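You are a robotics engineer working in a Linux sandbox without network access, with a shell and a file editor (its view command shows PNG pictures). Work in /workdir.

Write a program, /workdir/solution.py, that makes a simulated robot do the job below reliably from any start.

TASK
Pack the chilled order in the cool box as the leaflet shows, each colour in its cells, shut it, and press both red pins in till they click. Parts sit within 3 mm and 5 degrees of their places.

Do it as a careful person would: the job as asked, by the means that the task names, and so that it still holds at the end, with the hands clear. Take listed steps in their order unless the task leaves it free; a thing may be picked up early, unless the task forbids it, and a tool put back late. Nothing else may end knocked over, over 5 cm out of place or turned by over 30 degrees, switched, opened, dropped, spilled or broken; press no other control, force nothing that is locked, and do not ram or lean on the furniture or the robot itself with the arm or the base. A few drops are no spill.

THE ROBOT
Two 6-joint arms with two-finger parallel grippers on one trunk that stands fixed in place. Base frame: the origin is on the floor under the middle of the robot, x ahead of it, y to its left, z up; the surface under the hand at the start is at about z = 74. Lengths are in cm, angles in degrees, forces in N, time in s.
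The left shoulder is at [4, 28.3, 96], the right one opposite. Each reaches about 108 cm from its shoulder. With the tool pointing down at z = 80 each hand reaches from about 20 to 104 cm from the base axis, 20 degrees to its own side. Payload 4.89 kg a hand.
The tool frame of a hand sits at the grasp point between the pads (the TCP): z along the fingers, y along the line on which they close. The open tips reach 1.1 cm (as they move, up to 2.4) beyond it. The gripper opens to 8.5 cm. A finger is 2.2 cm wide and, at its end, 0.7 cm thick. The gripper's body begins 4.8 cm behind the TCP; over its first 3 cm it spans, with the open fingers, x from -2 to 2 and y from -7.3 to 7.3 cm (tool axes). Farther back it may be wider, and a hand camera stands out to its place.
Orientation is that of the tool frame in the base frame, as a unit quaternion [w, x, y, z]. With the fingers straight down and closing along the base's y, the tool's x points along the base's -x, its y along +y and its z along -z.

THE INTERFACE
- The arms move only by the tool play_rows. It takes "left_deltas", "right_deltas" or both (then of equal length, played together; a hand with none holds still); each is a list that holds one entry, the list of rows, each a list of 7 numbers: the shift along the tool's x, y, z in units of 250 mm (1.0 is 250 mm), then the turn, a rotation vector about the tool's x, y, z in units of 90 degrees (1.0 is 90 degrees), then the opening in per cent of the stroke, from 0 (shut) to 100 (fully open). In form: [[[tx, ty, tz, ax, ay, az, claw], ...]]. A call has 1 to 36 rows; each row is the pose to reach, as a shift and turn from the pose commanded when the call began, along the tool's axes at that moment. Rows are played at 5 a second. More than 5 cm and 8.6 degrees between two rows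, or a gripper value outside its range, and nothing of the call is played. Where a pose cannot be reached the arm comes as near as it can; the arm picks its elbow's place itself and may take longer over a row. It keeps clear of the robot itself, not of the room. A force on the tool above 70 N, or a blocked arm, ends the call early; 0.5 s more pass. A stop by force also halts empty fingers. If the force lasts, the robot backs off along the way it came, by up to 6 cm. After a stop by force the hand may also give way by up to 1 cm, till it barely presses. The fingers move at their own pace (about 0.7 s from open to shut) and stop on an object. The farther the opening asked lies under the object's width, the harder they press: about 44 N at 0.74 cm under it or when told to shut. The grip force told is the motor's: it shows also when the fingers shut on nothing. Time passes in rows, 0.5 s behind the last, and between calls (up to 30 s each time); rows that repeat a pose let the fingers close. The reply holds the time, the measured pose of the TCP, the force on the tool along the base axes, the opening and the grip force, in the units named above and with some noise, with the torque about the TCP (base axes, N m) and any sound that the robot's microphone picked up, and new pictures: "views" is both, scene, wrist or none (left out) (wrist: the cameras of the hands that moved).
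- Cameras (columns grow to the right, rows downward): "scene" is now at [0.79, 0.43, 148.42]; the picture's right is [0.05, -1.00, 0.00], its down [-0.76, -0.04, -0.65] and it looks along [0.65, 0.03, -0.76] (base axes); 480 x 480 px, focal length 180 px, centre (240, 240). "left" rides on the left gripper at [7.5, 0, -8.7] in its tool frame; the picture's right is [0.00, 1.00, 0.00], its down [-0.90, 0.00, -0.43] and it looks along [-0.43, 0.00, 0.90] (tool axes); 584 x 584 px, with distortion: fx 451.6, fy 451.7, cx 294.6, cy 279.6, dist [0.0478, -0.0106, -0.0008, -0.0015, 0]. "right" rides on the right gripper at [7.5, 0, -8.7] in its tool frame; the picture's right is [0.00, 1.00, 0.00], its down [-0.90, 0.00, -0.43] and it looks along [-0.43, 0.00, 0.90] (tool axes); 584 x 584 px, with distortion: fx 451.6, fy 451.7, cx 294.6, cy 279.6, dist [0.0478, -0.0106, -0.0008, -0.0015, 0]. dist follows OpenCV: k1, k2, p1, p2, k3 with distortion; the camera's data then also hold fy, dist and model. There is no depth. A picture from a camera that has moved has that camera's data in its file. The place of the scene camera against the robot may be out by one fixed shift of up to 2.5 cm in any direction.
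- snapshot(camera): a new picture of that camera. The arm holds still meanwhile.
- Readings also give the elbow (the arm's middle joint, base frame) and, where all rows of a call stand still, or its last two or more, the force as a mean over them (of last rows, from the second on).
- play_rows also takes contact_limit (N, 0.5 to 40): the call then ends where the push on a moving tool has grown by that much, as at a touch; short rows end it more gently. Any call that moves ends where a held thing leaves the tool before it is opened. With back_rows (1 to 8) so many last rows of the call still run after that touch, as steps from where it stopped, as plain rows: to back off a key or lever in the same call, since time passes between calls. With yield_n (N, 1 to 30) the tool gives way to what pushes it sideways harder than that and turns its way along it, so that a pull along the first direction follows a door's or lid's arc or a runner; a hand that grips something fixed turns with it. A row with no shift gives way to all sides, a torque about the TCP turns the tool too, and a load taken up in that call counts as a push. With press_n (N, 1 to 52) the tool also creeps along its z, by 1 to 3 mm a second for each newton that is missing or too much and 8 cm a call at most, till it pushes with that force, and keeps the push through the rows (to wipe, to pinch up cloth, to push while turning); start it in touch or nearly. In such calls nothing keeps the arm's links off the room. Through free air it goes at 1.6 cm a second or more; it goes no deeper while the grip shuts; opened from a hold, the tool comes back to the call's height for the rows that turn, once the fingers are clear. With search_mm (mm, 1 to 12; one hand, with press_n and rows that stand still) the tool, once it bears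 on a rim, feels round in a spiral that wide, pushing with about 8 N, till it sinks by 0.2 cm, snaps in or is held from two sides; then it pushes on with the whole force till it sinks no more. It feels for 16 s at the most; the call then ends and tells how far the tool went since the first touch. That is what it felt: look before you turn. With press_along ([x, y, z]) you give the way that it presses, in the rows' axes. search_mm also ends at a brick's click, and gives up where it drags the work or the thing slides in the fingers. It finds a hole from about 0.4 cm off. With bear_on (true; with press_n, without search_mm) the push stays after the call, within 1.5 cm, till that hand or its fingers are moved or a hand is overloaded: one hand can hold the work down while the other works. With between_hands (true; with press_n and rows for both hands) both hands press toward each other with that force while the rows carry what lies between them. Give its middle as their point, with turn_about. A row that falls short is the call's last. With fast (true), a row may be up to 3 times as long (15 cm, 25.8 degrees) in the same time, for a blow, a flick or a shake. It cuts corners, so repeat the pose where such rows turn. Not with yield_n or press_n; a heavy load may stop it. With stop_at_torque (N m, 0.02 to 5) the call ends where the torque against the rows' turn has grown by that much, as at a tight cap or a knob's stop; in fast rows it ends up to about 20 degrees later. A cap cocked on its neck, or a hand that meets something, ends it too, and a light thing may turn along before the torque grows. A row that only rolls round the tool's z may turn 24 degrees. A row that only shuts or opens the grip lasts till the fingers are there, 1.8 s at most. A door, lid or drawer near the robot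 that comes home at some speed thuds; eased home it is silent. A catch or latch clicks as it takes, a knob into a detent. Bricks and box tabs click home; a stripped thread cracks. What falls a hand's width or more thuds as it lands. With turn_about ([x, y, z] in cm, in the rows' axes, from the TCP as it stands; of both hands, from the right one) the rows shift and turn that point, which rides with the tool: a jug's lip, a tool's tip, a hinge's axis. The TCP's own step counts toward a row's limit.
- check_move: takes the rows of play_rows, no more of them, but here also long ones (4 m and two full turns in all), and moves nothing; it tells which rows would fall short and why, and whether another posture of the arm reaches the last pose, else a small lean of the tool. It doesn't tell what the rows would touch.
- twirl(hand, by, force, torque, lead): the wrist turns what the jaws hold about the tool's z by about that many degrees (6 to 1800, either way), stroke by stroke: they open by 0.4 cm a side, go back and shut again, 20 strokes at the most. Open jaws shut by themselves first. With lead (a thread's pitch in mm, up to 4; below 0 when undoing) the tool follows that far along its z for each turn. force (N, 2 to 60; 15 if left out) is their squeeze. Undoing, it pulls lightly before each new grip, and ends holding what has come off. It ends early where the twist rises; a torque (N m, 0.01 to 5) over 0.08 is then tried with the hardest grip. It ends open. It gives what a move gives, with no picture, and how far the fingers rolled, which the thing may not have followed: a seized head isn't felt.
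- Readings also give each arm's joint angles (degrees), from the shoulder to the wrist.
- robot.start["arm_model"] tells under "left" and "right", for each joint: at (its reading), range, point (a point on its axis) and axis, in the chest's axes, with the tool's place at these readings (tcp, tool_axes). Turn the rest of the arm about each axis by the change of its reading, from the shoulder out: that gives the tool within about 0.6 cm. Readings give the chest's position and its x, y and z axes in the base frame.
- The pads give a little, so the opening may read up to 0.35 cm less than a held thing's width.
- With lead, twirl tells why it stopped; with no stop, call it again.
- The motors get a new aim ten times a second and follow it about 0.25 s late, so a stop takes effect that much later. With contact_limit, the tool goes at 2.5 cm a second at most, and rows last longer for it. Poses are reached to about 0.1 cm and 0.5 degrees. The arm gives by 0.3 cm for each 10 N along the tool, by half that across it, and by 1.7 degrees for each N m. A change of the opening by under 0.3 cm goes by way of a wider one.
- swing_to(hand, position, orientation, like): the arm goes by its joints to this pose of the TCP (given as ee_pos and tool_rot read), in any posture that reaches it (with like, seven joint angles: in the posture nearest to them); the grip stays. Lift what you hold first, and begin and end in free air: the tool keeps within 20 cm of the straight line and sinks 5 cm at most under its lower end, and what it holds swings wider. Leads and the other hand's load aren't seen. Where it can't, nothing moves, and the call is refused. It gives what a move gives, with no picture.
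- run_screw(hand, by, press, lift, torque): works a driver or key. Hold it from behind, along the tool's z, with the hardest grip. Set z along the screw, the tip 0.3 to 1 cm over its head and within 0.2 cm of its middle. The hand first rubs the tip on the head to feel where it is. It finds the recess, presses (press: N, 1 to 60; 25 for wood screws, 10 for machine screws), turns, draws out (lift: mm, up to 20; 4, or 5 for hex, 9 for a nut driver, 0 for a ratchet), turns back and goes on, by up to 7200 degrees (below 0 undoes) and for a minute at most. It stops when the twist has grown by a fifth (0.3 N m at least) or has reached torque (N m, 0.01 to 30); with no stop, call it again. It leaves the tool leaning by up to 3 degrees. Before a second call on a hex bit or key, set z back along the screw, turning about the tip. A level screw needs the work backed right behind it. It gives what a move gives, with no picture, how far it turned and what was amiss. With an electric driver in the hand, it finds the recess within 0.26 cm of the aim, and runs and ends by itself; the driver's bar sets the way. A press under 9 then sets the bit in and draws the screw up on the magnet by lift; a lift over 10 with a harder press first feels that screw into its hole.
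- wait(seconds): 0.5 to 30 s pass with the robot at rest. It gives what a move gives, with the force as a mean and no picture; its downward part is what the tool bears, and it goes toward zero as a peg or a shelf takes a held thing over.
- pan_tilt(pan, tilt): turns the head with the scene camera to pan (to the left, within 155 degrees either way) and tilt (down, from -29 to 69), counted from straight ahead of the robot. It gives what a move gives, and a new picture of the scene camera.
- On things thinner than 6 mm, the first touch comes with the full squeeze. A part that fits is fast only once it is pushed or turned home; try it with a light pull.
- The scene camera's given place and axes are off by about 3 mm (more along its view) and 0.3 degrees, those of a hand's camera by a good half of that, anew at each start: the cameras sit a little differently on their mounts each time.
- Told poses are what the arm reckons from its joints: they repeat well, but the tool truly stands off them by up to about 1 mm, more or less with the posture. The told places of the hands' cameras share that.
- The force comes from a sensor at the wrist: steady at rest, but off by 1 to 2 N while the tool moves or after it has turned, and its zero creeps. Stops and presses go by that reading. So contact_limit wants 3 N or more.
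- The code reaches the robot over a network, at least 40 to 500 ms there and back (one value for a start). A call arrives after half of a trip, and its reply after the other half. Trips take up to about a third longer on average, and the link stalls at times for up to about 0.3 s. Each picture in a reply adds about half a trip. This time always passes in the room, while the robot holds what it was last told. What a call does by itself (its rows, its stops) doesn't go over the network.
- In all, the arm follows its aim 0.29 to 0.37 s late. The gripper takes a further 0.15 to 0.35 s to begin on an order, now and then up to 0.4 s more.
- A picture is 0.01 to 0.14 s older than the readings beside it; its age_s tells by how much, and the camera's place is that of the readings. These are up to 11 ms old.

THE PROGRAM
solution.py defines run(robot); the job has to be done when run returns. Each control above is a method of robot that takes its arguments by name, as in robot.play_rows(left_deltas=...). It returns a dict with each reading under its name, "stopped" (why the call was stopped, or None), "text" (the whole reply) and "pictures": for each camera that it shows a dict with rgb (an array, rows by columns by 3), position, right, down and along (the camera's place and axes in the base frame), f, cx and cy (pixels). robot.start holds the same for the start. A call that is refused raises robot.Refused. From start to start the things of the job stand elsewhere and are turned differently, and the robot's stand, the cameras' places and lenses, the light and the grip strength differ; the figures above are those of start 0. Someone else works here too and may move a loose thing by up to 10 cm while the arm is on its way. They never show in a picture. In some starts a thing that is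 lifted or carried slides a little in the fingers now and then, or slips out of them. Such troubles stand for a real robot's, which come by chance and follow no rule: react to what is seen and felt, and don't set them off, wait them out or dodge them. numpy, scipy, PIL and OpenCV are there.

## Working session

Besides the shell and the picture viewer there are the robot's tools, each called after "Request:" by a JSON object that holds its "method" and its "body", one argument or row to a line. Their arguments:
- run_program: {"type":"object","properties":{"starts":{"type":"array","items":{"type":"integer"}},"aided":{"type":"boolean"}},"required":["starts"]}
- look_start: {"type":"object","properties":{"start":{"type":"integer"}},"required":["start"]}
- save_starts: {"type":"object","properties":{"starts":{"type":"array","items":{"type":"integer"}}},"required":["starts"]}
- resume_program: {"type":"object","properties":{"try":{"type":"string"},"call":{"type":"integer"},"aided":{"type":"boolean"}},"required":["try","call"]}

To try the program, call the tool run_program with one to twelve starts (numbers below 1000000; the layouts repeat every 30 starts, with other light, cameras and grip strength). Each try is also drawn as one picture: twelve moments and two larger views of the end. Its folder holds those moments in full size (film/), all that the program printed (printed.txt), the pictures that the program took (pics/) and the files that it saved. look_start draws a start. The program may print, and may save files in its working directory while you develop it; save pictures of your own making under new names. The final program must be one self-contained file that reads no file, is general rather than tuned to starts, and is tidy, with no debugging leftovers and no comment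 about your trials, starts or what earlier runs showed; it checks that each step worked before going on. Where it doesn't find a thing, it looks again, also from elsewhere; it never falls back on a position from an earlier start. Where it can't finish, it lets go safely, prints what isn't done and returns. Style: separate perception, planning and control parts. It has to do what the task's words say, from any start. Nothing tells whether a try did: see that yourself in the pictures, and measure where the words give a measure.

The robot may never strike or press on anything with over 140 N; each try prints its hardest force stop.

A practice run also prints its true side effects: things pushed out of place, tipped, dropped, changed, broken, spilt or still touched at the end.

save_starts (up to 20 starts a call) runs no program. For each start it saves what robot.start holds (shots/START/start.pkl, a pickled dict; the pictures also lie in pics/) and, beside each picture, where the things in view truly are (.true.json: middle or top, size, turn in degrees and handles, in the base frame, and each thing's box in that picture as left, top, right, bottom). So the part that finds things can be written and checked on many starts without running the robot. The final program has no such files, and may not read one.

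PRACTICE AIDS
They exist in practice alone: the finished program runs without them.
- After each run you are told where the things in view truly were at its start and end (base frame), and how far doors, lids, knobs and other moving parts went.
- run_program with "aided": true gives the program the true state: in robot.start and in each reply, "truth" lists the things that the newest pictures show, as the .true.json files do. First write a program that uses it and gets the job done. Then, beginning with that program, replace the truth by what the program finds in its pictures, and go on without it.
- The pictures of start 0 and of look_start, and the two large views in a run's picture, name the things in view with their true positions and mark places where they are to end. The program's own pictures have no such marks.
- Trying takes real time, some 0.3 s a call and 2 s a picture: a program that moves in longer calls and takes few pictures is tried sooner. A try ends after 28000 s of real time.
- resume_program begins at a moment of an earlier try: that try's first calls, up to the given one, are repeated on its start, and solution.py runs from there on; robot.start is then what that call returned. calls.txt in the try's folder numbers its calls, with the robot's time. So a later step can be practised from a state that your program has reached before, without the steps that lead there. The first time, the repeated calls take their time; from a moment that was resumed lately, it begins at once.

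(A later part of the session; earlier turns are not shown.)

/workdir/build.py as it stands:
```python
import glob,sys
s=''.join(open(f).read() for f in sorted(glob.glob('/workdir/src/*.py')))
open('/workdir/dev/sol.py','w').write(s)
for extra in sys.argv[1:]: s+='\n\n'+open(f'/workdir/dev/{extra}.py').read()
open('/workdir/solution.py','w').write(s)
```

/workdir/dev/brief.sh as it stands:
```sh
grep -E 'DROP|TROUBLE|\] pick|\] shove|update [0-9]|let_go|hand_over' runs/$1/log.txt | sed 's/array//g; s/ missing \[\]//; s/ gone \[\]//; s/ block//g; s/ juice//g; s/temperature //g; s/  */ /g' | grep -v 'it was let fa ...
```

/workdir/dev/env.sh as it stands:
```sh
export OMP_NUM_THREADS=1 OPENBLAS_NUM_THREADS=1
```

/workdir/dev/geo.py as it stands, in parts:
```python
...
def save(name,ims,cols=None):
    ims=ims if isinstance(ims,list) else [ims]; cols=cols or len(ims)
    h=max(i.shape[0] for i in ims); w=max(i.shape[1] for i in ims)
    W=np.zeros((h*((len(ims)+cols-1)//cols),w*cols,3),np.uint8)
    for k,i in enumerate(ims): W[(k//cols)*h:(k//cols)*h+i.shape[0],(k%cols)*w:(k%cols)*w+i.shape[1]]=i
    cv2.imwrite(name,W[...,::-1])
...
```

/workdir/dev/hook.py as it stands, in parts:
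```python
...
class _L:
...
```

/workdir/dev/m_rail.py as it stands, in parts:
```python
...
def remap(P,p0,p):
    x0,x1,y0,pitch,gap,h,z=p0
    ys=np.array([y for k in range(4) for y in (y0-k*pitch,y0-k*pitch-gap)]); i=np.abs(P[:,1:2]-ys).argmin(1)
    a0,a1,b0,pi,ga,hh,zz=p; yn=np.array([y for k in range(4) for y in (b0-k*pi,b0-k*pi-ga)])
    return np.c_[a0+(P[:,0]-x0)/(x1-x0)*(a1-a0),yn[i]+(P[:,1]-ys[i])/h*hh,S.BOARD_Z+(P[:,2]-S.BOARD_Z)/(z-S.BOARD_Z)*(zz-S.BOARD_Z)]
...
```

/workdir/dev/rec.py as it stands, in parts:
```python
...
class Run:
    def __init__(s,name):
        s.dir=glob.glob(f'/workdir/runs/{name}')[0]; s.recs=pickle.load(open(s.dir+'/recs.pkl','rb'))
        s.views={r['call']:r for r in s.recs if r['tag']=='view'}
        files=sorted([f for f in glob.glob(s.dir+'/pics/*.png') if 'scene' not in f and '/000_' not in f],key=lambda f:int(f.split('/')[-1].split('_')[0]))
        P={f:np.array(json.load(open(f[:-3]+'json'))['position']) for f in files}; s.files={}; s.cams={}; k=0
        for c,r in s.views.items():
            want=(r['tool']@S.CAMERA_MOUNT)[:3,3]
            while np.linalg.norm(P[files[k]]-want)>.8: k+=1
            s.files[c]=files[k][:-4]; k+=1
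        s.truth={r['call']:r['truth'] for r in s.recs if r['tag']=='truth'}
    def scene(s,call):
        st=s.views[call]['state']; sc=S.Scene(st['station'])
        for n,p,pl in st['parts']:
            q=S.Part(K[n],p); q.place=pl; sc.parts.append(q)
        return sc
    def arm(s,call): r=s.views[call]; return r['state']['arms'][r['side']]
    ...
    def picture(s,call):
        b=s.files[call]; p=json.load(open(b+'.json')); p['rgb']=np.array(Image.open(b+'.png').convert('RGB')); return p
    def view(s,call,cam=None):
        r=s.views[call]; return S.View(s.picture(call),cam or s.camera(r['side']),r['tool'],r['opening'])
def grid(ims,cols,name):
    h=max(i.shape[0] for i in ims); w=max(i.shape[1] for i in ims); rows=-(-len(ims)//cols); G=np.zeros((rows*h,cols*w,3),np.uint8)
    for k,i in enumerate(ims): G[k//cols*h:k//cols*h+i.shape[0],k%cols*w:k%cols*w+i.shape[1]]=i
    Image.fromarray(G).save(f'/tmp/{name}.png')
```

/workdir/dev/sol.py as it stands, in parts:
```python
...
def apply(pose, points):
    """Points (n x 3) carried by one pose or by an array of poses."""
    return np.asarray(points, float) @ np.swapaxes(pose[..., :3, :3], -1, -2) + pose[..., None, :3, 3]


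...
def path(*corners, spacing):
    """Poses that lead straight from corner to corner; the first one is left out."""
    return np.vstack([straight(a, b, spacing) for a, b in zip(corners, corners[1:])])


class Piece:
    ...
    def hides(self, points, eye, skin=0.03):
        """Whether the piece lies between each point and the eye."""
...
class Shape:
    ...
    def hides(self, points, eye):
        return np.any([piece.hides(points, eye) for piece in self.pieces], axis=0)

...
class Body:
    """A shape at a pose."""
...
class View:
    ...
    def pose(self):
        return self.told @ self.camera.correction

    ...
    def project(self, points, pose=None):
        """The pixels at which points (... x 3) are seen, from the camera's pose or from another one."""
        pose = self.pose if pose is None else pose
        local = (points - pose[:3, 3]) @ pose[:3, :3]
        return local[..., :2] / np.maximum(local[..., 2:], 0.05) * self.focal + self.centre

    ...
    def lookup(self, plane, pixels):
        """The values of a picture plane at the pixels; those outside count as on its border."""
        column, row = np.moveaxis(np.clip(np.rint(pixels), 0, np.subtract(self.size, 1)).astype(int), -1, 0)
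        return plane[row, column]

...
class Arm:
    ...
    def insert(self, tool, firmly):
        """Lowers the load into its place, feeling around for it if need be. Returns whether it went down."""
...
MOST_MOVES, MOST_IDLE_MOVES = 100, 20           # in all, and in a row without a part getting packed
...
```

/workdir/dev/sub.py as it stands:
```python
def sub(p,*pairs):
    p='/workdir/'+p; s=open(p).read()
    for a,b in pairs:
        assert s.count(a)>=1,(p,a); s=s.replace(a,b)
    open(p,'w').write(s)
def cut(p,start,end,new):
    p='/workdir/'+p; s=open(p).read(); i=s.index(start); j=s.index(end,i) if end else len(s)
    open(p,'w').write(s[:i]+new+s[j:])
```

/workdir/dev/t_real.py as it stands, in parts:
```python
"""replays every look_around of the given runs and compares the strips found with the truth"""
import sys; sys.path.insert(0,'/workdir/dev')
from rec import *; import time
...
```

```bash
cd /workdir && . dev/env.sh && for r in runs/019_* runs/020_*; do echo -n "$(basename $r): "; grep -h "'contact_limit': 38" $r/log.txt | sed -E 's/.*\} \[ *([^]]*)\] F \[([^]]*)\].*(heard:.*|$)/\1 F \2 \3;/' | tr -s ' ' | tr '\n' ' '; grep -c -E 'heard: .*(snap|click)' $r/log.txt; done | cut -c1-170; ls pics | head -30
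cat > /tmp/c.py <<'E'
import sys; sys.path.insert(0,'/workdir/dev')
from rec import *
import glob,cv2
ims=[]
for d in sorted(glob.glob('/workdir/runs/'+sys.argv[1]+'_start*')):
    R=Run(d.split('/')[-1])
    cs=[c for c,r in R.views.items() if 'hover' in r['by'] and R.arm(c)['load'] and R.arm(c)['load'][0]=='lid']
    if not cs: print(d,'no lid'); continue
    c=max(k for k,r in R.views.items() if k<cs[-1] and 'place' in r['by'] and 'hover' not in r['by'])
    im=cv2.resize(R.picture(c)['rgb'][:440],None,fx=.7,fy=.7,interpolation=cv2.INTER_AREA); cv2.putText(im,d.split('/')[-1],(5,300),0,0.6,(255,0,255),2); ims.append(im)
grid(ims,4,'x')
E
python3 /tmp/c.py 020
```

```text
019_start20: 69.36 -6.89 87.98 F 0. 2.7 14.1 heard: snap; 69.33 20.67 87.97 F -1.5 0.9 19.8 heard: snap; 2
019_start21: 69.26 -1.77 87.95 F -2.4 1.3 16.6 heard: snap; 69.34 25.79 87.96 F -0.3 0.2 16.3 heard: snap; 2
019_start22: 0
019_start23: 74.27 -6.7 88.06 F -2.7 -1.5 15.3 heard: snap; 74.23 20.93 88.03 F -1. -1.7 17.6 heard: snap; 2
019_start24: 84.34 -6.77 88.05 F -2.3 -0.9 15.9 heard: snap; 84.35 20.76 87.92 F -2.4 0.4 12.8 heard: snap; 2
019_start25: 74.18 -6.7 87.91 F -1.9 1.4 15.6 heard: snap; 74.17 20.95 87.91 F -1.8 0.9 15.7 heard: snap; 2
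019_start26: 69.14 15.97 87.99 F -3.1 -1.8 15.7 heard: snap; 69.27 -11.59 87.95 F -2.1 2.1 17. heard: snap; 2
019_start27: 79.23 -6.86 87.96 F -3. 1. 16.8 heard: snap; 79.48 20.76 87.94 F -3.2 1.6 15.9 heard: snap; 2
020_start30: 74.33 -1.79 87.93 F -2.4 1.8 14.8 heard: snap; 74.37 25.79 87.96 F -3.2 1.5 15.4 heard: snap; 2
020_start31: 79.4 -6.83 88. F -3.2 -1.3 17.3 heard: snap; 79.32 20.75 87.91 F 0.5 -0.7 13.2 heard: snap; 2
020_start32: 69.33 10.82 87.92 F -2.6 -2.2 15.8 heard: snap; 69.23 -16.76 87.94 F -3.4 -1.7 17.8 heard: snap; 2
020_start33: 84.32 25.85 87.95 F -1.8 0.4 15.1 heard: snap; 84.34 -1.74 87.93 F -1.9 -0.1 11.9 heard: snap; 2
020_start34: 69.18 15.93 87.96 F -2.4 -2.1 14.5 heard: snap; 69.3 -11.7 87.92 F -0.3 0.8 14.7 heard: snap; 2
020_start35: 74.41 -1.79 87.91 F -3. 1.5 15. heard: snap; 74.34 25.77 87.92 F -2.2 -1.5 13.5 heard: snap; 2
020_start36: 79.29 -6.78 87.9 F -2.6 -1. 13.6 heard: snap; 79.43 20.82 88. F -2.1 -0.7 15.9 heard: snap; 2
020_start37: 69.35 -1.85 87.96 F -2.5 1.2 15.9 heard: snap; 69.37 25.78 87.95 F -3.9 1.5 18.8 heard: snap; 2
020_start38: 84.24 25.81 87.97 F -1.6 -1.8 14.4 heard: snap; 84.2 -1.79 87.96 F -1.8 -3.5 13.5 heard: snap; 2
020_start39: 79.39 -1.79 87.89 F -1.9 0.9 14.6 heard: snap; 79.21 25.89 87.91 F 0.1 1. 15.5 heard: snap; 2
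020_start40: 74.35 -6.78 87.96 F -0.5 1.7 12.9 heard: snap; 74.34 20.93 87.97 F -0.9 0.9 15.7 heard: snap; 2
020_start41: 69.27 10.89 88. F -3.2 -2.6 15.8 heard: snap; 69.33 -16.72 87.97 F -0.5 -0.9 17. heard: snap; 2
```

View /tmp/x.png

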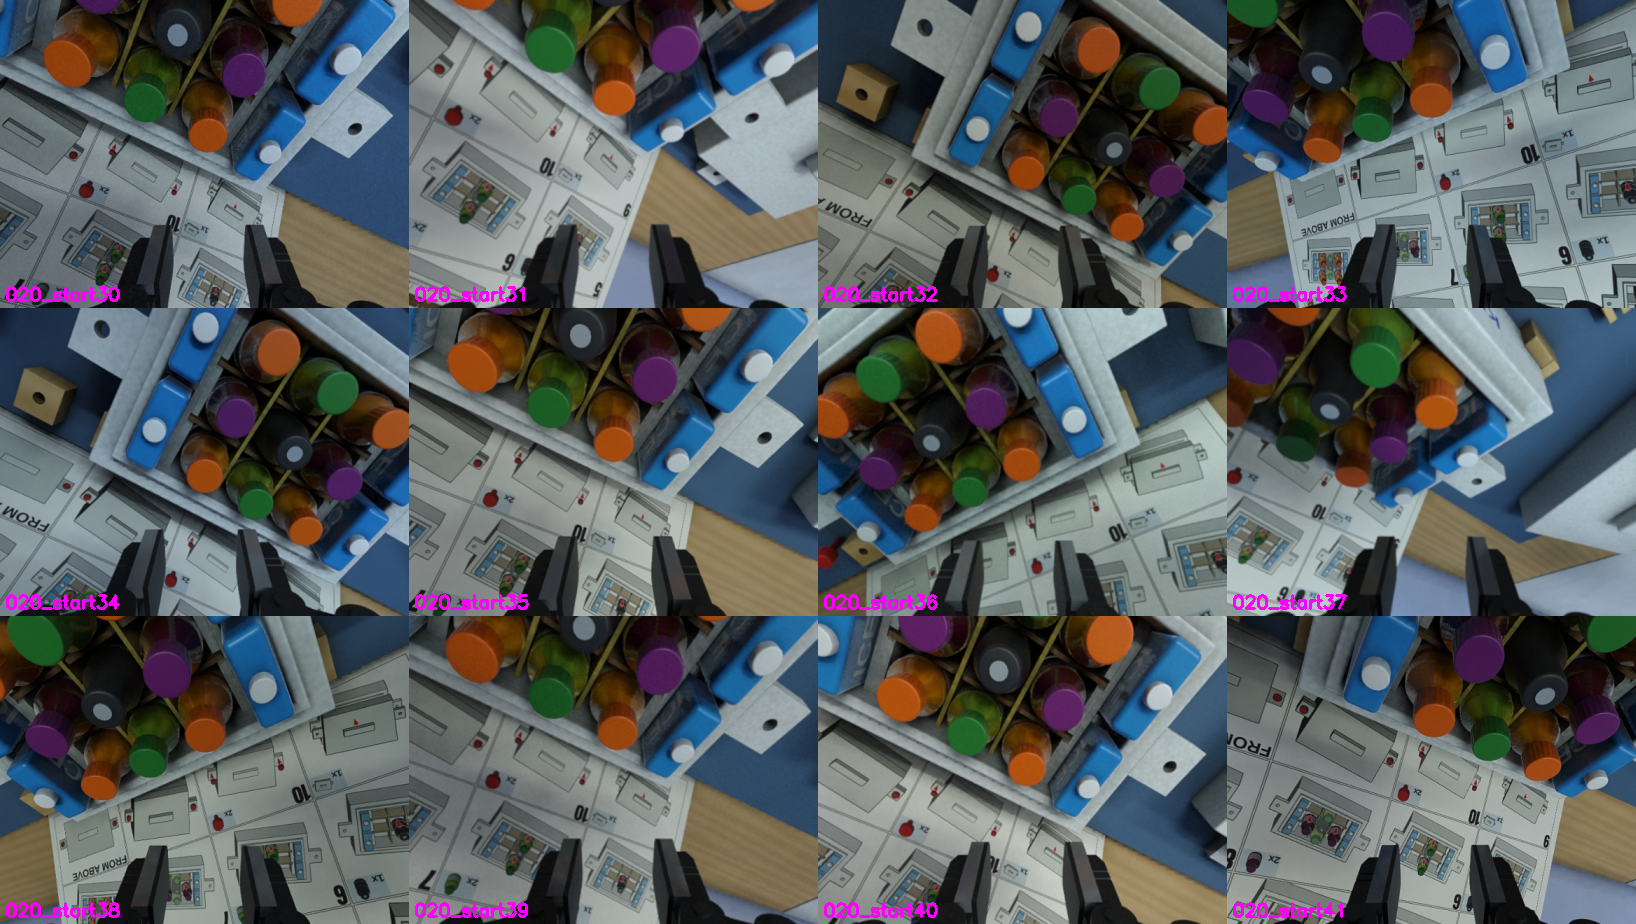

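```bash
cd /workdir && . dev/env.sh && cat > /tmp/d.py <<'E'
import sys; sys.path.insert(0,'/workdir/dev')
from rec import *
import glob,cv2
# rectified leaflet from the best views
a,b=np.array([11.2,0,74.0]),np.array([25.8,0,100.6])
H,W=900,1260
u,v=np.meshgrid(np.linspace(19.2,-22.8,W),np.linspace(1,0,H))
P=a+v[...,None]*(b-a); P[...,1]=u
best=np.full((H,W),0.); out=np.zeros((H,W,3),np.float32)
R=Run(sys.argv[1])
for c,r in R.views.items():
    if c<8 or R.arm(c)['load']: continue
    v=R.view(c); sc=R.scene(c); Q=S.apply(sc.station,P.reshape(-1,3)).reshape(H,W,3)
    n=np.array([-26.6,0,14.6]); n/=np.linalg.norm(n)
    d=v.eye-Q; dist=np.linalg.norm(d,axis=-1); q=(d@n)/dist**2
    px=v.project(Q); q*=v.lookup(v.clear,px)*(((Q-v.eye)@v.pose[:3,2])>1)
    if not (q>best).any(): continue
    sub=Q[::10,::10].reshape(-1,3); hid=np.zeros(len(sub),bool)
    for body in [S.Body(S.BOX,sc.station)]+sc.parts: hid|=body.hides(sub,v.eye)
    hid=cv2.dilate(hid.reshape(H//10,W//10).astype(np.uint8),np.ones((5,5))); q*=1-cv2.resize(hid,(W,H),interpolation=cv2.INTER_NEAREST)
    im=cv2.remap(v.image,px.astype(np.float32),None,cv2.INTER_LINEAR); m=q>best; out[m]=im[m]; best[m]=q[m]
Image.fromarray(out.clip(0,255).astype(np.uint8)).save('/tmp/y.png')
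E
python3 /tmp/d.py 020_start39; ls tmp/*.png | head -20
```

```text
tmp/m.png
tmp/m2.png
```

View /tmp/y.png

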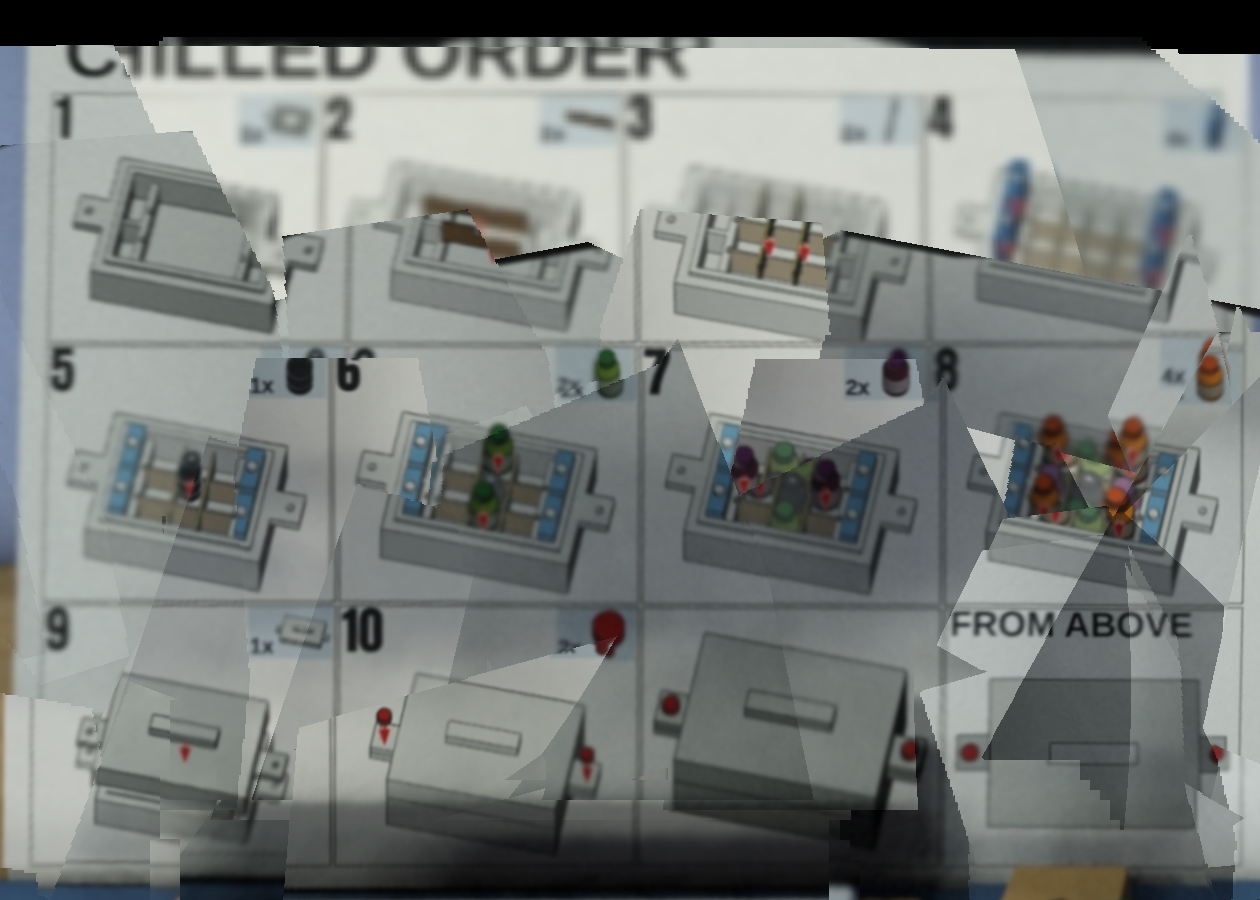

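```bash
cd /workdir && . dev/env.sh && cat > /tmp/d2.py <<'E'
import sys; sys.path.insert(0,'/workdir/dev')
from rec import *
import glob,cv2
a,b=np.array([11.2,0,74.0]),np.array([25.8,0,100.6])
H,W=110,520
u,v=np.meshgrid(np.linspace(19.2,-22.8,W),np.linspace(.63,.32,H))
P=a+v[...,None]*(b-a); P[...,1]=u; ims=[]
for name in sys.argv[1:]:
    best=np.full((H,W),0.); out=np.zeros((H,W,3),np.float32); R=Run(name)
    for c,r in R.views.items():
        if c<8 or R.arm(c)['load']: continue
        v=R.view(c); sc=R.scene(c); Q=S.apply(sc.station,P.reshape(-1,3)).reshape(H,W,3)
        n=np.array([-26.6,0,14.6]); n/=np.linalg.norm(n)
        d=v.eye-Q; dist=np.linalg.norm(d,axis=-1); q=(d@n)/dist**1.5
        px=v.project(Q); q*=v.lookup(v.clear,px)*(((Q-v.eye)@v.pose[:3,2])>1)
        im=cv2.remap(v.image,px.astype(np.float32),None,cv2.INTER_LINEAR); m=q>best; out[m]=im[m]; best[m]=q[m]
    ims.append(out.clip(0,255).astype(np.uint8))
grid(ims,2,'y')
E
python3 /tmp/d2.py 019_start2{0,1,2,3,4,5,6,7}; cat dev/drop.py dev/d_strips.py dev/d_rest.py
```

```text
# ---- dev only: let chosen parts fall, to practise the recovery
_rng=None; _plan=None; _due=[None]
def _setup(s):
    global _rng,_plan
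    _rng=np.random.default_rng(int(abs(s.scene.station[0,3]*1000+s.scene.station[1,3]*77))+_SEED)
    _plan={k:list(_PLAN.get(k.name.split()[0],[])) for k,_ in LEAFLET}
def _fall(arm,W,name):
    _log('DROP',name,_L.packer.scene.local([(W[-1]@arm.load.in_hand)[:3,3]])[0]); w=arm.load.grip.width; _due[0]=None
    if len(W)>1: arm.play(W[:-1])
    arm.load=None; arm.opening=min(w+1.5,8.5); arm.play([W[-1]]*4); raise Trouble('it was let fall')
_pick0=Packer.pick
def _pick1(s,m):
    k=m.part.kind; n=sum(p.packed for p in s.scene.parts if p.kind is k); arm=s.arms[m.side]; _due[0]=None
    due=[x for x in _plan[k] if x[0]==n]
    if not due or m.place is None: return _pick0(s,m)
    if due[0][1]=='carry': _pick0(s,m); _plan[k].remove(due[0]); _due[0]=k; return
    g=arm.glide
    def glide(*c,**kw):
        if arm.load is None: return g(*c,**kw)
        _plan[k].remove(due[0]); W=path(arm.tool,*c,spacing=1.2); _fall(arm,W[:max(2,int(np.sum(W[:,2,3]<arm.tool[2,3]+_rng.uniform(6,12))))],k.name)
    arm.glide=glide
    try: _pick0(s,m)
    finally: del arm.glide
Packer.pick=_pick1
_go0=Packer.go
def _go1(s,arm,joints,look=False):
    if arm.load is None or _due[0] is None: return _go0(s,arm,joints,look)
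    o=s.arms[opposite(arm.side)]; W=s.planner.route(arm.side,arm.joints,joints,arm.spread,arm_balls(o.side,o.joints),arm.load)
    W=path(arm.tool,*W,spacing=1.0); _fall(arm,W[:max(1,int(len(W)*_rng.uniform(.08,1)))],arm.load.kind.name)
Packer.go=_go1
_pack0=Packer.pack; MOST_MOVES=200; MOST_IDLE_MOVES=14
def _skip(s,k):
    L=s.scene.loose(k); num=list(s.scene.open_places(k))[0]
    if not L: L=[Part(k,shift(0,0,-50))]; s.scene.parts+=L
    L[-1].place=num
def _pack1(s):
    _setup(s)
    for k,P in LEAFLET:
        for _ in range(len(P)-1-max([x[0] for x in _plan[k]],default=-1)): _skip(s,k)
        done=sum(p.packed for p in s.scene.parts if p.kind is k); _plan[k]=[(a+done,b) for a,b in _plan[k]]
    for i in range(4):
        try: _pack0(s); break
        except Trouble as e:
            k=s.scene.next_kind(); _log('GIVEUP',k.name,e); print('GIVEUP',k.name,e)
            for a in s.arms.values(): s.free_hand(a)
            _skip(s,k)
    if not _PLAN.get('pin'): raise Trouble('practice over')
Packer.pack=_pack1
_SEED=1; _PLAN={k:[(0,'carry'),(0,'lift'),(1,'carry'),(1,'carry')] for k in ('brown','yellow')}
_SEED=1; _PLAN={'ice':[(0,'carry'),(1,'carry'),(1,'lift')],'kale':[(0,'carry')],'temperature':[(0,'carry')],'carrot':[(0,'carry')],'lid':[(0,'carry'),(0,'carry')],'pin':[(0,'carry'),(0,'lift'),(1,'carry')]}
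```

View /tmp/y.png

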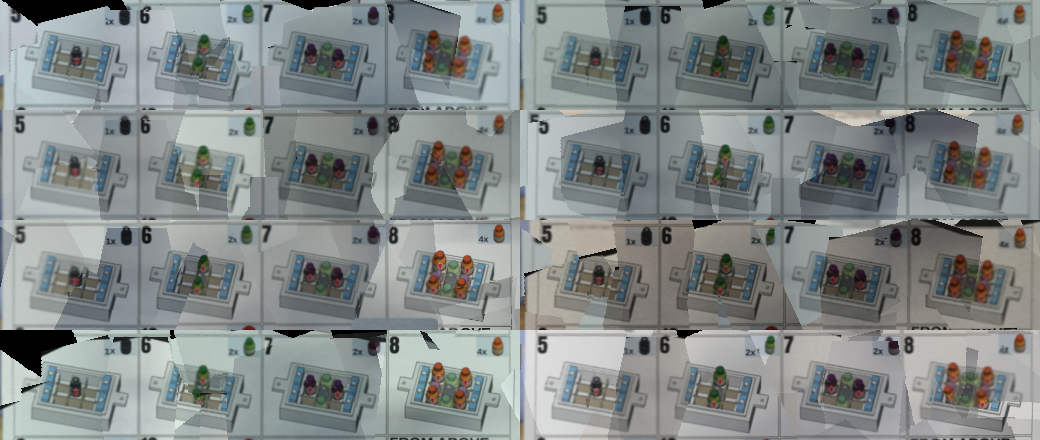

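```bash
cd /workdir && . dev/env.sh && python3 - <<'E'
import sys; sys.path.insert(0,'/workdir/dev')
from sub import *
sub('dev/drop.py',("    due=[x for x in _plan[k] if x[0]==n]\n","    due=[x for x in _plan[k] if x[0]==n and _L.t<1900]\n"),("MOST_MOVES=200; MOST_IDLE_MOVES=14","MOST_MOVES=200"))
open('/workdir/dev/d_strips.py','w').write("_SEED=2; _PLAN={k:[(0,'carry'),(0,'carry'),(1,'carry'),(1,'carry')] for k in ('brown','yellow')}\n")
E
rm -rf tmp/src_020 && cp -r src tmp/src_020 && python3 build.py hook d_strips drop && python3 -c "import solution"
```

```text
(no output)
```

Request:
{"method": "run_program", "body": {
  "starts": [5,8,11,14],
  "aided": true
}}

```text
start 5: the program ran to its end; ended at 2022 s after 565 calls; force stops 0; side effects: none; picture: runs/021_start5/film.png
truly, at the start (base frame, cm): cool box lid middle [69.4, 49.2, 78.8], turned 98.0 degrees; ice block middle [78.1, -13.5, 79.7], turned -74.0 degrees; ice block middle [70.0, -12.3, 79.7], turned 81.0 degrees; ice block middle [42.6, -4.1, 76.8], turned 99.0 degrees; ice block middle [43.4, 1.4, 76.8], turned -93.0 degrees; brown grid strip middle [60.3, 20.5, 77.7], turned -90.0 degrees; yellow grid strip middle [60.3, 4.0, 77.7], turned -90.0 degrees; brown grid strip middle [55.3, 20.5, 77.7], turned -90.0 degrees; yellow grid strip middle [55.3, 4.0, 77.7], turned -90.0 degrees; carrot juice bottle middle [53.5, -31.6, 79.6], turned -52.0 degrees; kale juice bottle middle [72.0, -36.1, 78.4], turned 179.0 degrees; carrot juice bottle middle [60.8, -19.9, 79.6], turned -18.0 degrees; beet juice bottle middle [70.3, -23.5, 79.6], turned -96.0 degrees; temperature logger middle [47.7, -13.1, 78.3], turned -180.0 degrees; beet juice bottle middle [83.2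, -31.7, 79.6], turned -175.0 degrees; carrot juice bottle middle [84.1, -19.4, 79.6], turned -115.0 degrees
truly, at the end (base frame, cm): cool box lid middle [69.4, 49.1, 78.8], turned 98.0 degrees; ice block middle [78.1, -13.6, 79.7], turned -74.0 degrees; ice block middle [70.0, -12.4, 79.7], turned 81.0 degrees; ice block middle [42.6, -4.1, 76.8], turned 99.0 degrees; ice block middle [43.4, 1.5, 76.8], turned -92.0 degrees; brown grid strip middle [72.2, 11.9, 79.3], turned -90.0 degrees; yellow grid strip middle [74.3, 14.1, 79.3], turned 0.0 degrees; brown grid strip middle [76.4, 12.0, 79.3], turned 90.0 degrees; yellow grid strip middle [74.3, 9.9, 79.3], turned -180.0 degrees; carrot juice bottle middle [53.5, -31.7, 79.6], turned -52.0 degrees; kale juice bottle middle [72.0, -36.1, 78.4], turned 179.0 degrees; carrot juice bottle middle [60.8, -20.0, 79.6], turned -18.0 degrees; beet juice bottle middle [70.3, -23.6, 79.6], turned -96.0 degrees; temperature logger middle [47.7, -13.1, 78.3], turned -180.0 degrees; beet juice bottle middle [83.2, -31.8, 79.6], turned -175.0 degrees; carrot juice bottle middle [84.1, -19.5, 79.6], turned -115.0 degrees
Looking again, as it was let fall.
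Looking again, as it was let fall.
Looking again, as the fingers met something on the way to the brown strip.
Looking again, as it was let fall.
Looking again, as it was let fall.
Looking again, as it was let fall.
Looking again, as it was let fall.
Looking again, as the fingers did not close on the yellow strip.
Looking again, as the fingers did not close on the yellow strip.
Looking again, as the fingers did not close on the yellow strip.
Looking again, as the yellow strip is not where it was.
Looking again, as it was let fall.
Looking again, as it was let fall.
Giving up, as practice over. Not done: 2 x pin to press.

start 8: the program ran to its end; ended at 9738 s after 2337 calls; force stops 0; side effects: none; picture: runs/021_start8/film.png
truly, at the start (base frame, cm): cool box lid middle [71.2, 42.4, 78.8], turned 1.0 degrees; ice block middle [53.9, 15.7, 76.8], turned -95.0 degrees; ice block middle [99.2, -16.3, 78.5], turned 173.0 degrees; ice block middle [91.6, -39.8, 75.0], turned -2.0 degrees; ice block middle [72.0, -30.3, 79.7], turned 101.0 degrees; brown grid strip middle [70.3, 20.5, 77.7], turned -90.0 degrees; yellow grid strip middle [70.3, 4.0, 77.7], turned -90.0 degrees; brown grid strip middle [65.3, 20.5, 77.7], turned -90.0 degrees; yellow grid strip middle [65.3, 4.0, 77.7], turned -90.0 degrees; carrot juice bottle middle [84.0, -7.3, 79.6], turned -173.0 degrees; kale juice bottle middle [97.4, -23.5, 78.4], turned 133.0 degrees; carrot juice bottle middle [61.4, -2.5, 79.6], turned 30.0 degrees; beet juice bottle middle [75.0, -9.0, 79.6], turned -64.0 degrees; temperature logger middle [83.4, -38.9, 75.7], turned 180.0 degrees; beet juice bottle middle [82.7, -14.2, 79.6], turned 108.0 degrees; carrot juice bottle middle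 [84.9, -23.4, 79.6], turned 107.0 degrees
truly, at the end (base frame, cm): cool box lid middle [71.0, 42.4, 78.8], turned 1.0 degrees; ice block middle [53.9, 15.7, 76.8], turned -94.0 degrees; ice block middle [99.2, -16.3, 78.5], turned 173.0 degrees; ice block middle [91.6, -39.8, 75.0], turned -2.0 degrees; ice block middle [72.0, -30.3, 79.7], turned 101.0 degrees; brown grid strip middle [82.2, 12.1, 79.3], turned -90.0 degrees; yellow grid strip middle [73.4, 9.3, 75.3], turned 91.0 degrees; brown grid strip middle [86.4, 12.1, 79.3], turned -90.0 degrees; yellow grid strip middle [84.3, 10.0, 79.3], turned 180.0 degrees; carrot juice bottle middle [83.9, -7.3, 79.6], turned -173.0 degrees; kale juice bottle middle [97.4, -23.5, 78.4], turned 133.0 degrees; carrot juice bottle middle [61.3, -2.5, 79.6], turned 31.0 degrees; beet juice bottle middle [74.9, -9.0, 79.6], turned -63.0 degrees; temperature logger middle [83.4, -38.9, 75.7], turned 180.0 degrees; beet juice bottle middle [82.6, -14.2, 79.6], turned 108.0 degrees; carrot juice bottle middle [84.8, -23.4, 79.6], turned 107.0 degrees
Looking again, as it was let fall.
Looking again, as it was let fall.
Looking again, as the brown strip is caught.
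Looking again, as the brown strip is caught.
Looking again, as it was let fall.
Looking again, as it was let fall.
Looking again, as it was let fall.
Looking again, as it was let fall.
Looking again, as the yellow strip is not where it was.
Looking again, as the yellow strip is not where it was.
Looking again, as the fingers did not close on the yellow strip.
Looking again, as the yellow strip is not where it was.
Looking again, as the fingers did not close on the yellow strip.
Looking again, as the fingers did not close on the yellow strip.
Looking again, as the yellow strip slipped out of the fingers.
Looking again, as the left arm stopped: stopped in row 4 (right hand): the held thing left the tool; the commanded pose is now the measured one.
GIVEUP yellow strip the parts keep getting out of place
Giving up, as practice over. Not done: 2 x pin to press.

start 11: the program ran to its end; ended at 2201 s after 613 calls; force stops 1, the hardest at 70 N; side effects: none; picture: runs/021_start11/film.png
truly, at the start (base frame, cm): cool box lid middle [63.9, 30.3, 78.8], turned -100.0 degrees; ice block middle [57.7, -36.3, 79.7], turned 2.0 degrees; ice block middle [40.6, -43.7, 75.0], turned 99.0 degrees; ice block middle [52.4, -49.7, 78.5], turned -83.0 degrees; ice block middle [43.1, -11.5, 78.5], turned 108.0 degrees; brown grid strip middle [55.3, 5.5, 77.7], turned -90.0 degrees; yellow grid strip middle [55.3, -11.0, 77.7], turned -90.0 degrees; brown grid strip middle [50.3, 5.5, 77.7], turned -90.0 degrees; yellow grid strip middle [50.3, -11.0, 77.7], turned -90.0 degrees; carrot juice bottle middle [67.8, -38.5, 79.6], turned 2.0 degrees; kale juice bottle middle [71.5, -24.5, 79.6], turned 63.0 degrees; carrot juice bottle middle [62.7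, -31.1, 79.6], turned -104.0 degrees; beet juice bottle middle [75.8, -36.4, 79.6], turned -74.0 degrees; temperature logger middle [42.2, -22.8, 78.3], turned 167.0 degrees; beet juice bottle middle [63.9, -52.0, 78.4], turned -116.0 degrees; carrot juice bottle middle [78.5, -48.9, 78.4], turned 47.0 degrees
truly, at the end (base frame, cm): cool box lid middle [63.9, 30.3, 78.8], turned -100.0 degrees; ice block middle [57.7, -36.3, 79.7], turned 2.0 degrees; ice block middle [40.6, -43.7, 75.0], turned 99.0 degrees; ice block middle [52.4, -49.7, 78.5], turned -83.0 degrees; ice block middle [43.1, -11.5, 78.5], turned 108.0 degrees; brown grid strip middle [51.9, -2.7, 76.3], turned 93.0 degrees; yellow grid strip middle [69.4, -5.2, 79.3], turned 0.0 degrees; brown grid strip middle [67.3, -3.1, 79.3], turned 90.0 degrees; yellow grid strip middle [69.4, -1.0, 79.3], turned 0.0 degrees; carrot juice bottle middle [67.8, -38.5, 79.6], turned 2.0 degrees; kale juice bottle middle [71.5, -24.5, 79.6], turned 63.0 degrees; carrot juice bottle middle [62.7, -31.1, 79.6], turned -104.0 degrees; beet juice bottle middle [75.8, -36.4, 79.6], turned -74.0 degrees; temperature logger middle [42.2, -22.8, 78.3], turned 167.0 degrees; beet juice bottle middle [63.9, -52.0, 78.4], turned -116.0 degrees; carrot juice bottle middle [78.5, -48.9, 78.4], turned 47.0 degrees
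Looking again, as it was let fall.
Looking again, as the brown strip slipped out of the fingers.
Looking again, as it was let fall.
Looking again, as the brown strip is not where it was.
Looking again, as it was let fall.
Looking again, as the brown strip slipped out of the fingers.
Looking again, as it was let fall.
GIVEUP brown strip the left arm stopped: stopped in row 1 (left hand): the force on the tool passed its limit at 70 N (the readings are from after the stop); the commanded pose is now the measured one
Looking again, as the yellow strip is not where it was.
Giving up, as practice over. Not done: 2 x pin to press.

start 14: the program ran to its end; ended at 9606 s after 2347 calls; force stops 0; side effects: none; picture: runs/021_start14/film.png
truly, at the start (base frame, cm): cool box lid middle [66.0, 40.6, 78.8], turned 165.0 degrees; ice block middle [62.4, -13.5, 79.7], turned 130.0 degrees; ice block middle [63.8, -31.3, 79.7], turned -117.0 degrees; ice block middle [74.3, -23.6, 79.7], turned -16.0 degrees; ice block middle [47.1, -16.8, 78.5], turned 7.0 degrees; brown grid strip middle [60.3, 15.5, 77.7], turned -90.0 degrees; yellow grid strip middle [60.3, -1.0, 77.7], turned -90.0 degrees; brown grid strip middle [55.3, 15.5, 77.7], turned -90.0 degrees; yellow grid strip middle [55.3, -1.0, 77.7], turned -90.0 degrees; carrot juice bottle middle [61.0, -38.9, 78.4], turned 7.0 degrees; kale juice bottle middle [67.0, -20.5, 79.6], turned 162.0 degrees; carrot juice bottle middle [93.1, -37.0, 75.8], turned -90.0 degrees; beet juice bottle middle [78.1, -30.4, 79.6], turned 149.0 degrees; temperature logger middle [55.8, -39.0, 78.3], turned -171.0 degrees; beet juice bottle middle [88.8, -27.6, 78.4], turned -120.0 degrees; carrot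 juice bottle middle [77.3, -41.1, 78.4], turned 99.0 degrees
truly, at the end (base frame, cm): cool box lid middle [66.0, 40.6, 78.8], turned 165.0 degrees; ice block middle [62.4, -13.5, 79.7], turned 130.0 degrees; ice block middle [63.8, -31.3, 79.7], turned -117.0 degrees; ice block middle [74.3, -23.6, 79.7], turned -16.0 degrees; ice block middle [47.1, -16.8, 78.5], turned 7.0 degrees; brown grid strip middle [72.2, 6.9, 79.3], turned -90.0 degrees; brown grid strip middle [76.4, 6.9, 79.3], turned -90.0 degrees; yellow grid strip middle [63.4, 5.0, 75.3], turned -89.0 degrees; carrot juice bottle middle [61.0, -38.9, 78.4], turned 7.0 degrees; kale juice bottle middle [67.0, -20.5, 79.6], turned 162.0 degrees; carrot juice bottle middle [93.1, -37.0, 75.8], turned -90.0 degrees; beet juice bottle middle [78.1, -30.4, 79.6], turned 149.0 degrees; temperature logger middle [55.8, -39.0, 78.3], turned -171.0 degrees; beet juice bottle middle [88.8, -27.6, 78.4], turned -120.0 degrees; carrot juice bottle middle [77.3, -41.1, 78.4], turned 99.0 degrees; kale juice bottle middle [47.5, -30.1, 78.4], turned -175.0 degrees
Looking again, as it was let fall.
Looking again, as it was let fall.
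Looking again, as it was let fall.
Looking again, as it was let fall.
Looking again, as it was let fall.
Looking again, as the yellow strip is not where it was.
Looking again, as the yellow strip slipped out of the fingers.
Looking again, as it was let fall.
GIVEUP yellow strip the parts keep getting out of place
Giving up, as practice over. Not done: 2 x pin to press.
```

```bash
cd /workdir && . dev/env.sh && python3 build.py && sh dev/brief.sh 021_start14 | grep -A14 'DROP yellow' | tail -15 | cut -c1-150; echo; sh dev/brief.sh 021_start14 | tail -6 | cut -c1-150; echo; sh dev/brief.sh 021_start8 | tail -5 | cut -c1-150; echo; grep -n 'passed its limit' -B14 runs/021_start11/log.txt | sed 's/ M \[[^]]*\]//; s/  */ /g' | cut -c1-190 | head -22; grep -c 'passed its limit' runs/021_start11/log.txt; tail -n +1 runs/021_start11/log.txt | grep -E 'TROUBLE|GIVEUP' | cut -c1-120 | tail -12
```

```text
[355 1196] DROP yellow strip [-5.97 -4.87 86.98]
[362 1220] update 5 views 2.9s new [('yellow strip', ([-3.5 , -3.14, 83.1 ]), 100)]
[362 1220] pick yellow strip left at[-3.5 -3.14 83.1 ] tilt100 grip1 slant10/45 -> None [-29.27 -7.09 105. ]
[367 1239] hand_over [ 45. 0. 105.]
[383 1294] pick yellow strip right at[-19. -8. 77.7] tilt0 grip0 slant0/0 -> 0 [ 0. 2.1 76.8]
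[399 1345] shove yellow strip left at[-11.14 -6.17 76.72] tilt57 slant20 roll20 SHOVE [0.01 4. 0. ]
[412 1401] update 5 views 0.9s new [('yellow strip', ([-10.81, -2.93, 75.34]), 90)]
[412 1401] shove yellow strip right at[-10.81 -2.93 75.34] tilt90 slant0 roll0 SHOVE [-3.46 2. 0. ]
[424 1457] update 5 views 1.0s new [('yellow strip', ([-10.8 , -2.97, 75.33]), 90)]
[424 1457] shove yellow strip right at[-10.8 -2.97 75.33] tilt90 slant0 roll-0 SHOVE [-3.46 2. 0. ]
[435 1505] update 5 views 0.8s new [('yellow strip', ([-10.81, -2.97, 75.34]), 90)]
[435 1505] shove yellow strip right at[-10.81 -2.97 75.34] tilt90 slant0 roll0 SHOVE [-3.47 1.99 0. ]
[446 1552] update 5 views 0.9s new [('yellow strip', ([-10.8 , -2.95, 75.33]), 90)]
[446 1552] shove yellow strip right at[-10.8 -2.95 75.33] tilt90 slant0 roll-0 SHOVE [-3.47 1.99 0. ]
[457 1600] update 5 views 1.1s new [('yellow strip', ([-10.78, -2.92, 75.34]), 90)]

[2318 9474] update 5 views 1.0s new [('yellow strip', ([-10.88, -2.06, 75.35]), 90)]
[2318 9474] shove yellow strip left at[-10.88 -2.06 75.35] tilt90 slant0 roll0 SHOVE [-8. -0.03 0. ]
[2329 9521] update 5 views 1.0s new [('yellow strip', ([-10.89, -2.05, 75.37]), 90)]
[2329 9521] shove yellow strip left at[-10.89 -2.05 75.37] tilt90 slant0 roll-0 SHOVE [-8. -0.06 0. ]
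[2340 9567] update 5 views 1.0s new [('yellow strip', ([-10.88, -2.04, 75.37]), 90)]
[2340 9567] shove yellow strip left at[-10.88 -2.04 75.37] tilt90 slant0 roll0 SHOVE [-8. -0.04 0. ]

[2308 9606] shove yellow strip right at[-10.93 -2.83 75.31] tilt90 slant40 roll-40 SHOVE [-2. -0.02 0. ]
[2319 9653] update 5 views 1.1s new [('yellow strip', ([-10.96, -2.84, 75.33]), 90)]
[2319 9653] shove yellow strip right at[-10.96 -2.84 75.33] tilt90 slant40 roll-40 SHOVE [-2. -0.02 0. ]
[2330 9701] update 5 views 1.1s new [('yellow strip', ([-10.94, -2.84, 75.3 ]), 90)]
[2330 9701] shove yellow strip right at[-10.94 -2.84 75.3 ] tilt90 slant40 roll-40 SHOVE [-2. -0.03 0. ]

388-[554 1992] . r 11 {'contact_limit': 11.0} [37.39 10.77 79.12] F [ 0. -0.5 -0.3] w 6.27 0.0 
389-[554 1992] measure_part q0.89 d(0.02 -0.02 0.00|0.1 -0.1 -0.0)
390-[555 1997] . r 18 {'contact_limit': 5.0} [37.4 10.72 75.78] F [0. 0.3 0.9] w 6.27 0.1 stopped in row 18 (right hand): TOUCH
391-[557 2005] . r 17 {'contact_limit': 20.0} [37.66 10.96 87.86] F [0.3 0.2 0.1] w 5.0 36.2 
392-[557 2005] let_go 
393-[560 2013] . r 19 {'contact_limit': 5.0} [37.52 10.63 83.48] F [-0.4 0.1 0.1] w 5.0 36.2 
394-[561 2017] . r 19 {'contact_limit': 5.0} [37.56 10.72 76.1 ] F [ 0.2 -0.1 1.7] w 5.0 36.1 stopped in row 17 (right hand): TOUCH
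395-[563 2022] recover [-31.82 13.62 88.11]
396-[568 2041] update 5 views 0.7s missing [] gone [] new [('brown strip', array([-31.48, 14.04, 74.12]), 90)]
397-[568 2041] pick brown strip left at[-31.48 14.04 74.12] tilt90 grip3 slant0/45 -> None [ -4.31 2.97 105.01]
398-[570 2053] measure_part q0.86 d(-0.01 -0.05 -0.01|0.0 -0.1 -0.0)
399-[571 2058] . l 12 {'contact_limit': 11.0} [33.52 6.69 79.02] F [-1. -0.3 -0.5] w 6.27 0.1 
400-[571 2058] measure_part q0.83 d(0.03 -0.01 -0.02|0.0 -0.2 0.1)
401-[572 2063] . l 18 {'contact_limit': 5.0} [33.52 6.69 75.85] F [1. 0.3 4.6] w 6.32 0.7 
402:[573 2064] . l 3 {} [33.57 6.65 76.13] F [0.6 0.2 0.9] w 5.0 31.1 stopped in row 1 (left hand): the force on the tool passed its limit at 70 N (the readings are from after the stop); the
403:[573 2064] TROUBLE pick the left arm stopped: stopped in row 1 (left hand): the force on the tool passed its limit at 70 N (the readings are from after the stop); the commanded pose is n
404:[573 2064] GIVEUP brown strip the left arm stopped: stopped in row 1 (left hand): the force on the tool passed its limit at 70 N (the readings are from after the stop); the commanded pos
3
[31 108] TROUBLE place it was let fall
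[74 269] TROUBLE pick the brown strip slipped out of the fingers
[110 391] TROUBLE place it was let fall
[168 589] TROUBLE pick the brown strip is not where it was
[355 1259] TROUBLE place it was let fall
[366 1306] TROUBLE pick the brown strip slipped out of the fingers
[429 1534] TROUBLE place it was let fall
[573 2064] TROUBLE pick the left arm stopped: stopped in row 1 (left hand): the force on the tool passed its limit at 70
[573 2064] GIVEUP brown strip the left arm stopped: stopped in row 1 (left hand): the force on the tool passed its limit
[575 2070] TROUBLE pick the yellow strip is not where it was
```

```bash
cd /workdir && . dev/env.sh && awk '/^\[412 /,/^\[436 /' runs/021_start14/log.txt | grep -v measure_ | sed 's/ M \[[^]]*\]//; s/  */ /g' | cut -c1-170 | head -14; echo; sh dev/brief.sh 021_start11 | awk '/DROP brown/{n++} n>=4' | grep -v update | cut -c1-140 | head -22; cat > /tmp/f.py <<'E'
import sys; sys.path.insert(0,'/workdir/dev')
from rec import *
import cv2
R=Run('021_start14')
cs=[c for c in R.views if 412<c<=424]; print([(c,R.views[c]['by'][-2:]) for c in cs])
grid([R.picture(c)['rgb'] for c in (cs[0],cs[1],cs[3])],3,'x')
E
timeout 60 python3 /tmp/f.py
```

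```text
[412 1401] update_station q0.86 d(0.07 -0.06 0.00|0.0 0.0 0.1)
[412 1401] update 5 views 0.9s missing [] gone [] new [('yellow strip', array([-10.81, -2.93, 75.34]), 90)]
[412 1401] shove yellow strip right at[-10.81 -2.93 75.34] tilt90 slant0 roll0 SHOVE [-3.46 2. 0. ]
[415 1427] . r 10 {'contact_limit': 11.0} [62.91 3.97 81. ] F [-0.6 0.3 0.2] w 0.0 20.0 
[416 1432] . r 18 {'contact_limit': 5.0} [62.83 3.97 77.87] F [-0.3 -0.2 0.8] w 0.0 19.9 stopped in row 18 (right hand): TOUCH
[417 1434] . r 9 {'contact_limit': 11.0} [59.37 5.92 77.71] F [ 0.3 0.2 -0.4] w 0.0 19.6 
[418 1435] recover [-14.92 -1.08 80.73]
[424 1457] update_station q0.89 d(0.08 -0.15 0.00|0.0 0.0 -0.1)
[424 1457] update 5 views 1.0s missing [] gone [] new [('yellow strip', array([-10.8 , -2.97, 75.33]), 90)]
[424 1457] shove yellow strip right at[-10.8 -2.97 75.33] tilt90 slant0 roll-0 SHOVE [-3.46 2. 0. ]
[426 1475] . r 10 {'contact_limit': 11.0} [62.8 4.03 81.06] F [ 0.8 0.1 -0.3] w 0.0 18.2 
[427 1480] . r 18 {'contact_limit': 5.0} [62.87 4.05 77.88] F [-0.8 -0.2 0.5] w 0.0 15.0 stopped in row 18 (right hand): TOUCH
[428 1482] . r 8 {'contact_limit': 11.0} [59.4 6.04 77.7 ] F [-0.1 0. -0.5] w 0.0 17.8 
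[429 1484] recover [-14.86 -1.04 80.74]

[427 1530] DROP brown strip [-8.94 5.6 86.8 ]
[434 1549] pick brown strip right at[-9.48 5.26 79.21] tilt15 slant0 roll-0 SNATCH w0.3+0.0 d0.5 False
[439 1570] let_go 
[450 1603] pick brown strip right at[-31.12 12.96 74.12] tilt90 slant0 roll-0 SNATCH w5.0+0.0 d0.18 False
[455 1629] let_go 
[467 1666] pick brown strip right at[-31.58 14.06 74.09] tilt90 slant0 roll-0 SNATCH w5.0+0.0 d0.18 False
[472 1692] let_go 
[484 1730] pick brown strip right at[-31.58 13.98 74.08] tilt90 slant0 roll-0 SNATCH w5.0+0.0 d0.18 False
[489 1756] let_go 
[501 1793] pick brown strip right at[-31.6 14. 74.09] tilt90 slant0 roll-0 SNATCH w5.0+0.0 d0.18 False
[506 1818] let_go 
[518 1855] pick brown strip right at[-31.61 13.99 74.1 ] tilt90 slant0 roll-0 SNATCH w5.0+0.0 d0.18 False
[523 1880] let_go 
[535 1917] pick brown strip right at[-31.65 13.97 74.08] tilt90 slant0 roll-0 SNATCH w5.0+0.0 d0.18 False
[540 1942] let_go 
[552 1979] pick brown strip right at[-31.62 14.08 74.09] tilt90 slant0 roll-0 SNATCH w5.0+0.0 d0.18 False
[557 2005] let_go 
[568 2041] pick brown strip left at[-31.48 14.04 74.12] tilt90 grip3 slant0/45 -> None [ -4.31 2.97 105.01]
[573 2064] TROUBLE pick the left arm stopped: stopped in row 1 (left hand): the force on the tool passed its limit at 70 N (the readings are
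[574 2067] pick yellow strip left at[-18.98 -8. 77.7 ] tilt0 grip0 slant0/0 -> 0 [ 0. 2.1 76.8]
[575 2070] TROUBLE pick the yellow strip is not where it was
[580 2083] pick yellow strip left at[-19.25 -8.02 77.7 ] tilt0 grip0 slant0/0 -> 0 [ 0. 2.1 76.8]
[(414, ['travel', 'view']), (415, ['reach_for', 'view']), (420, ['travel', 'view']), (421, ['travel', 'view']), (422, ['travel', 'view']), (423, ['travel', 'view']), (424, ['travel', 'view'])]
```

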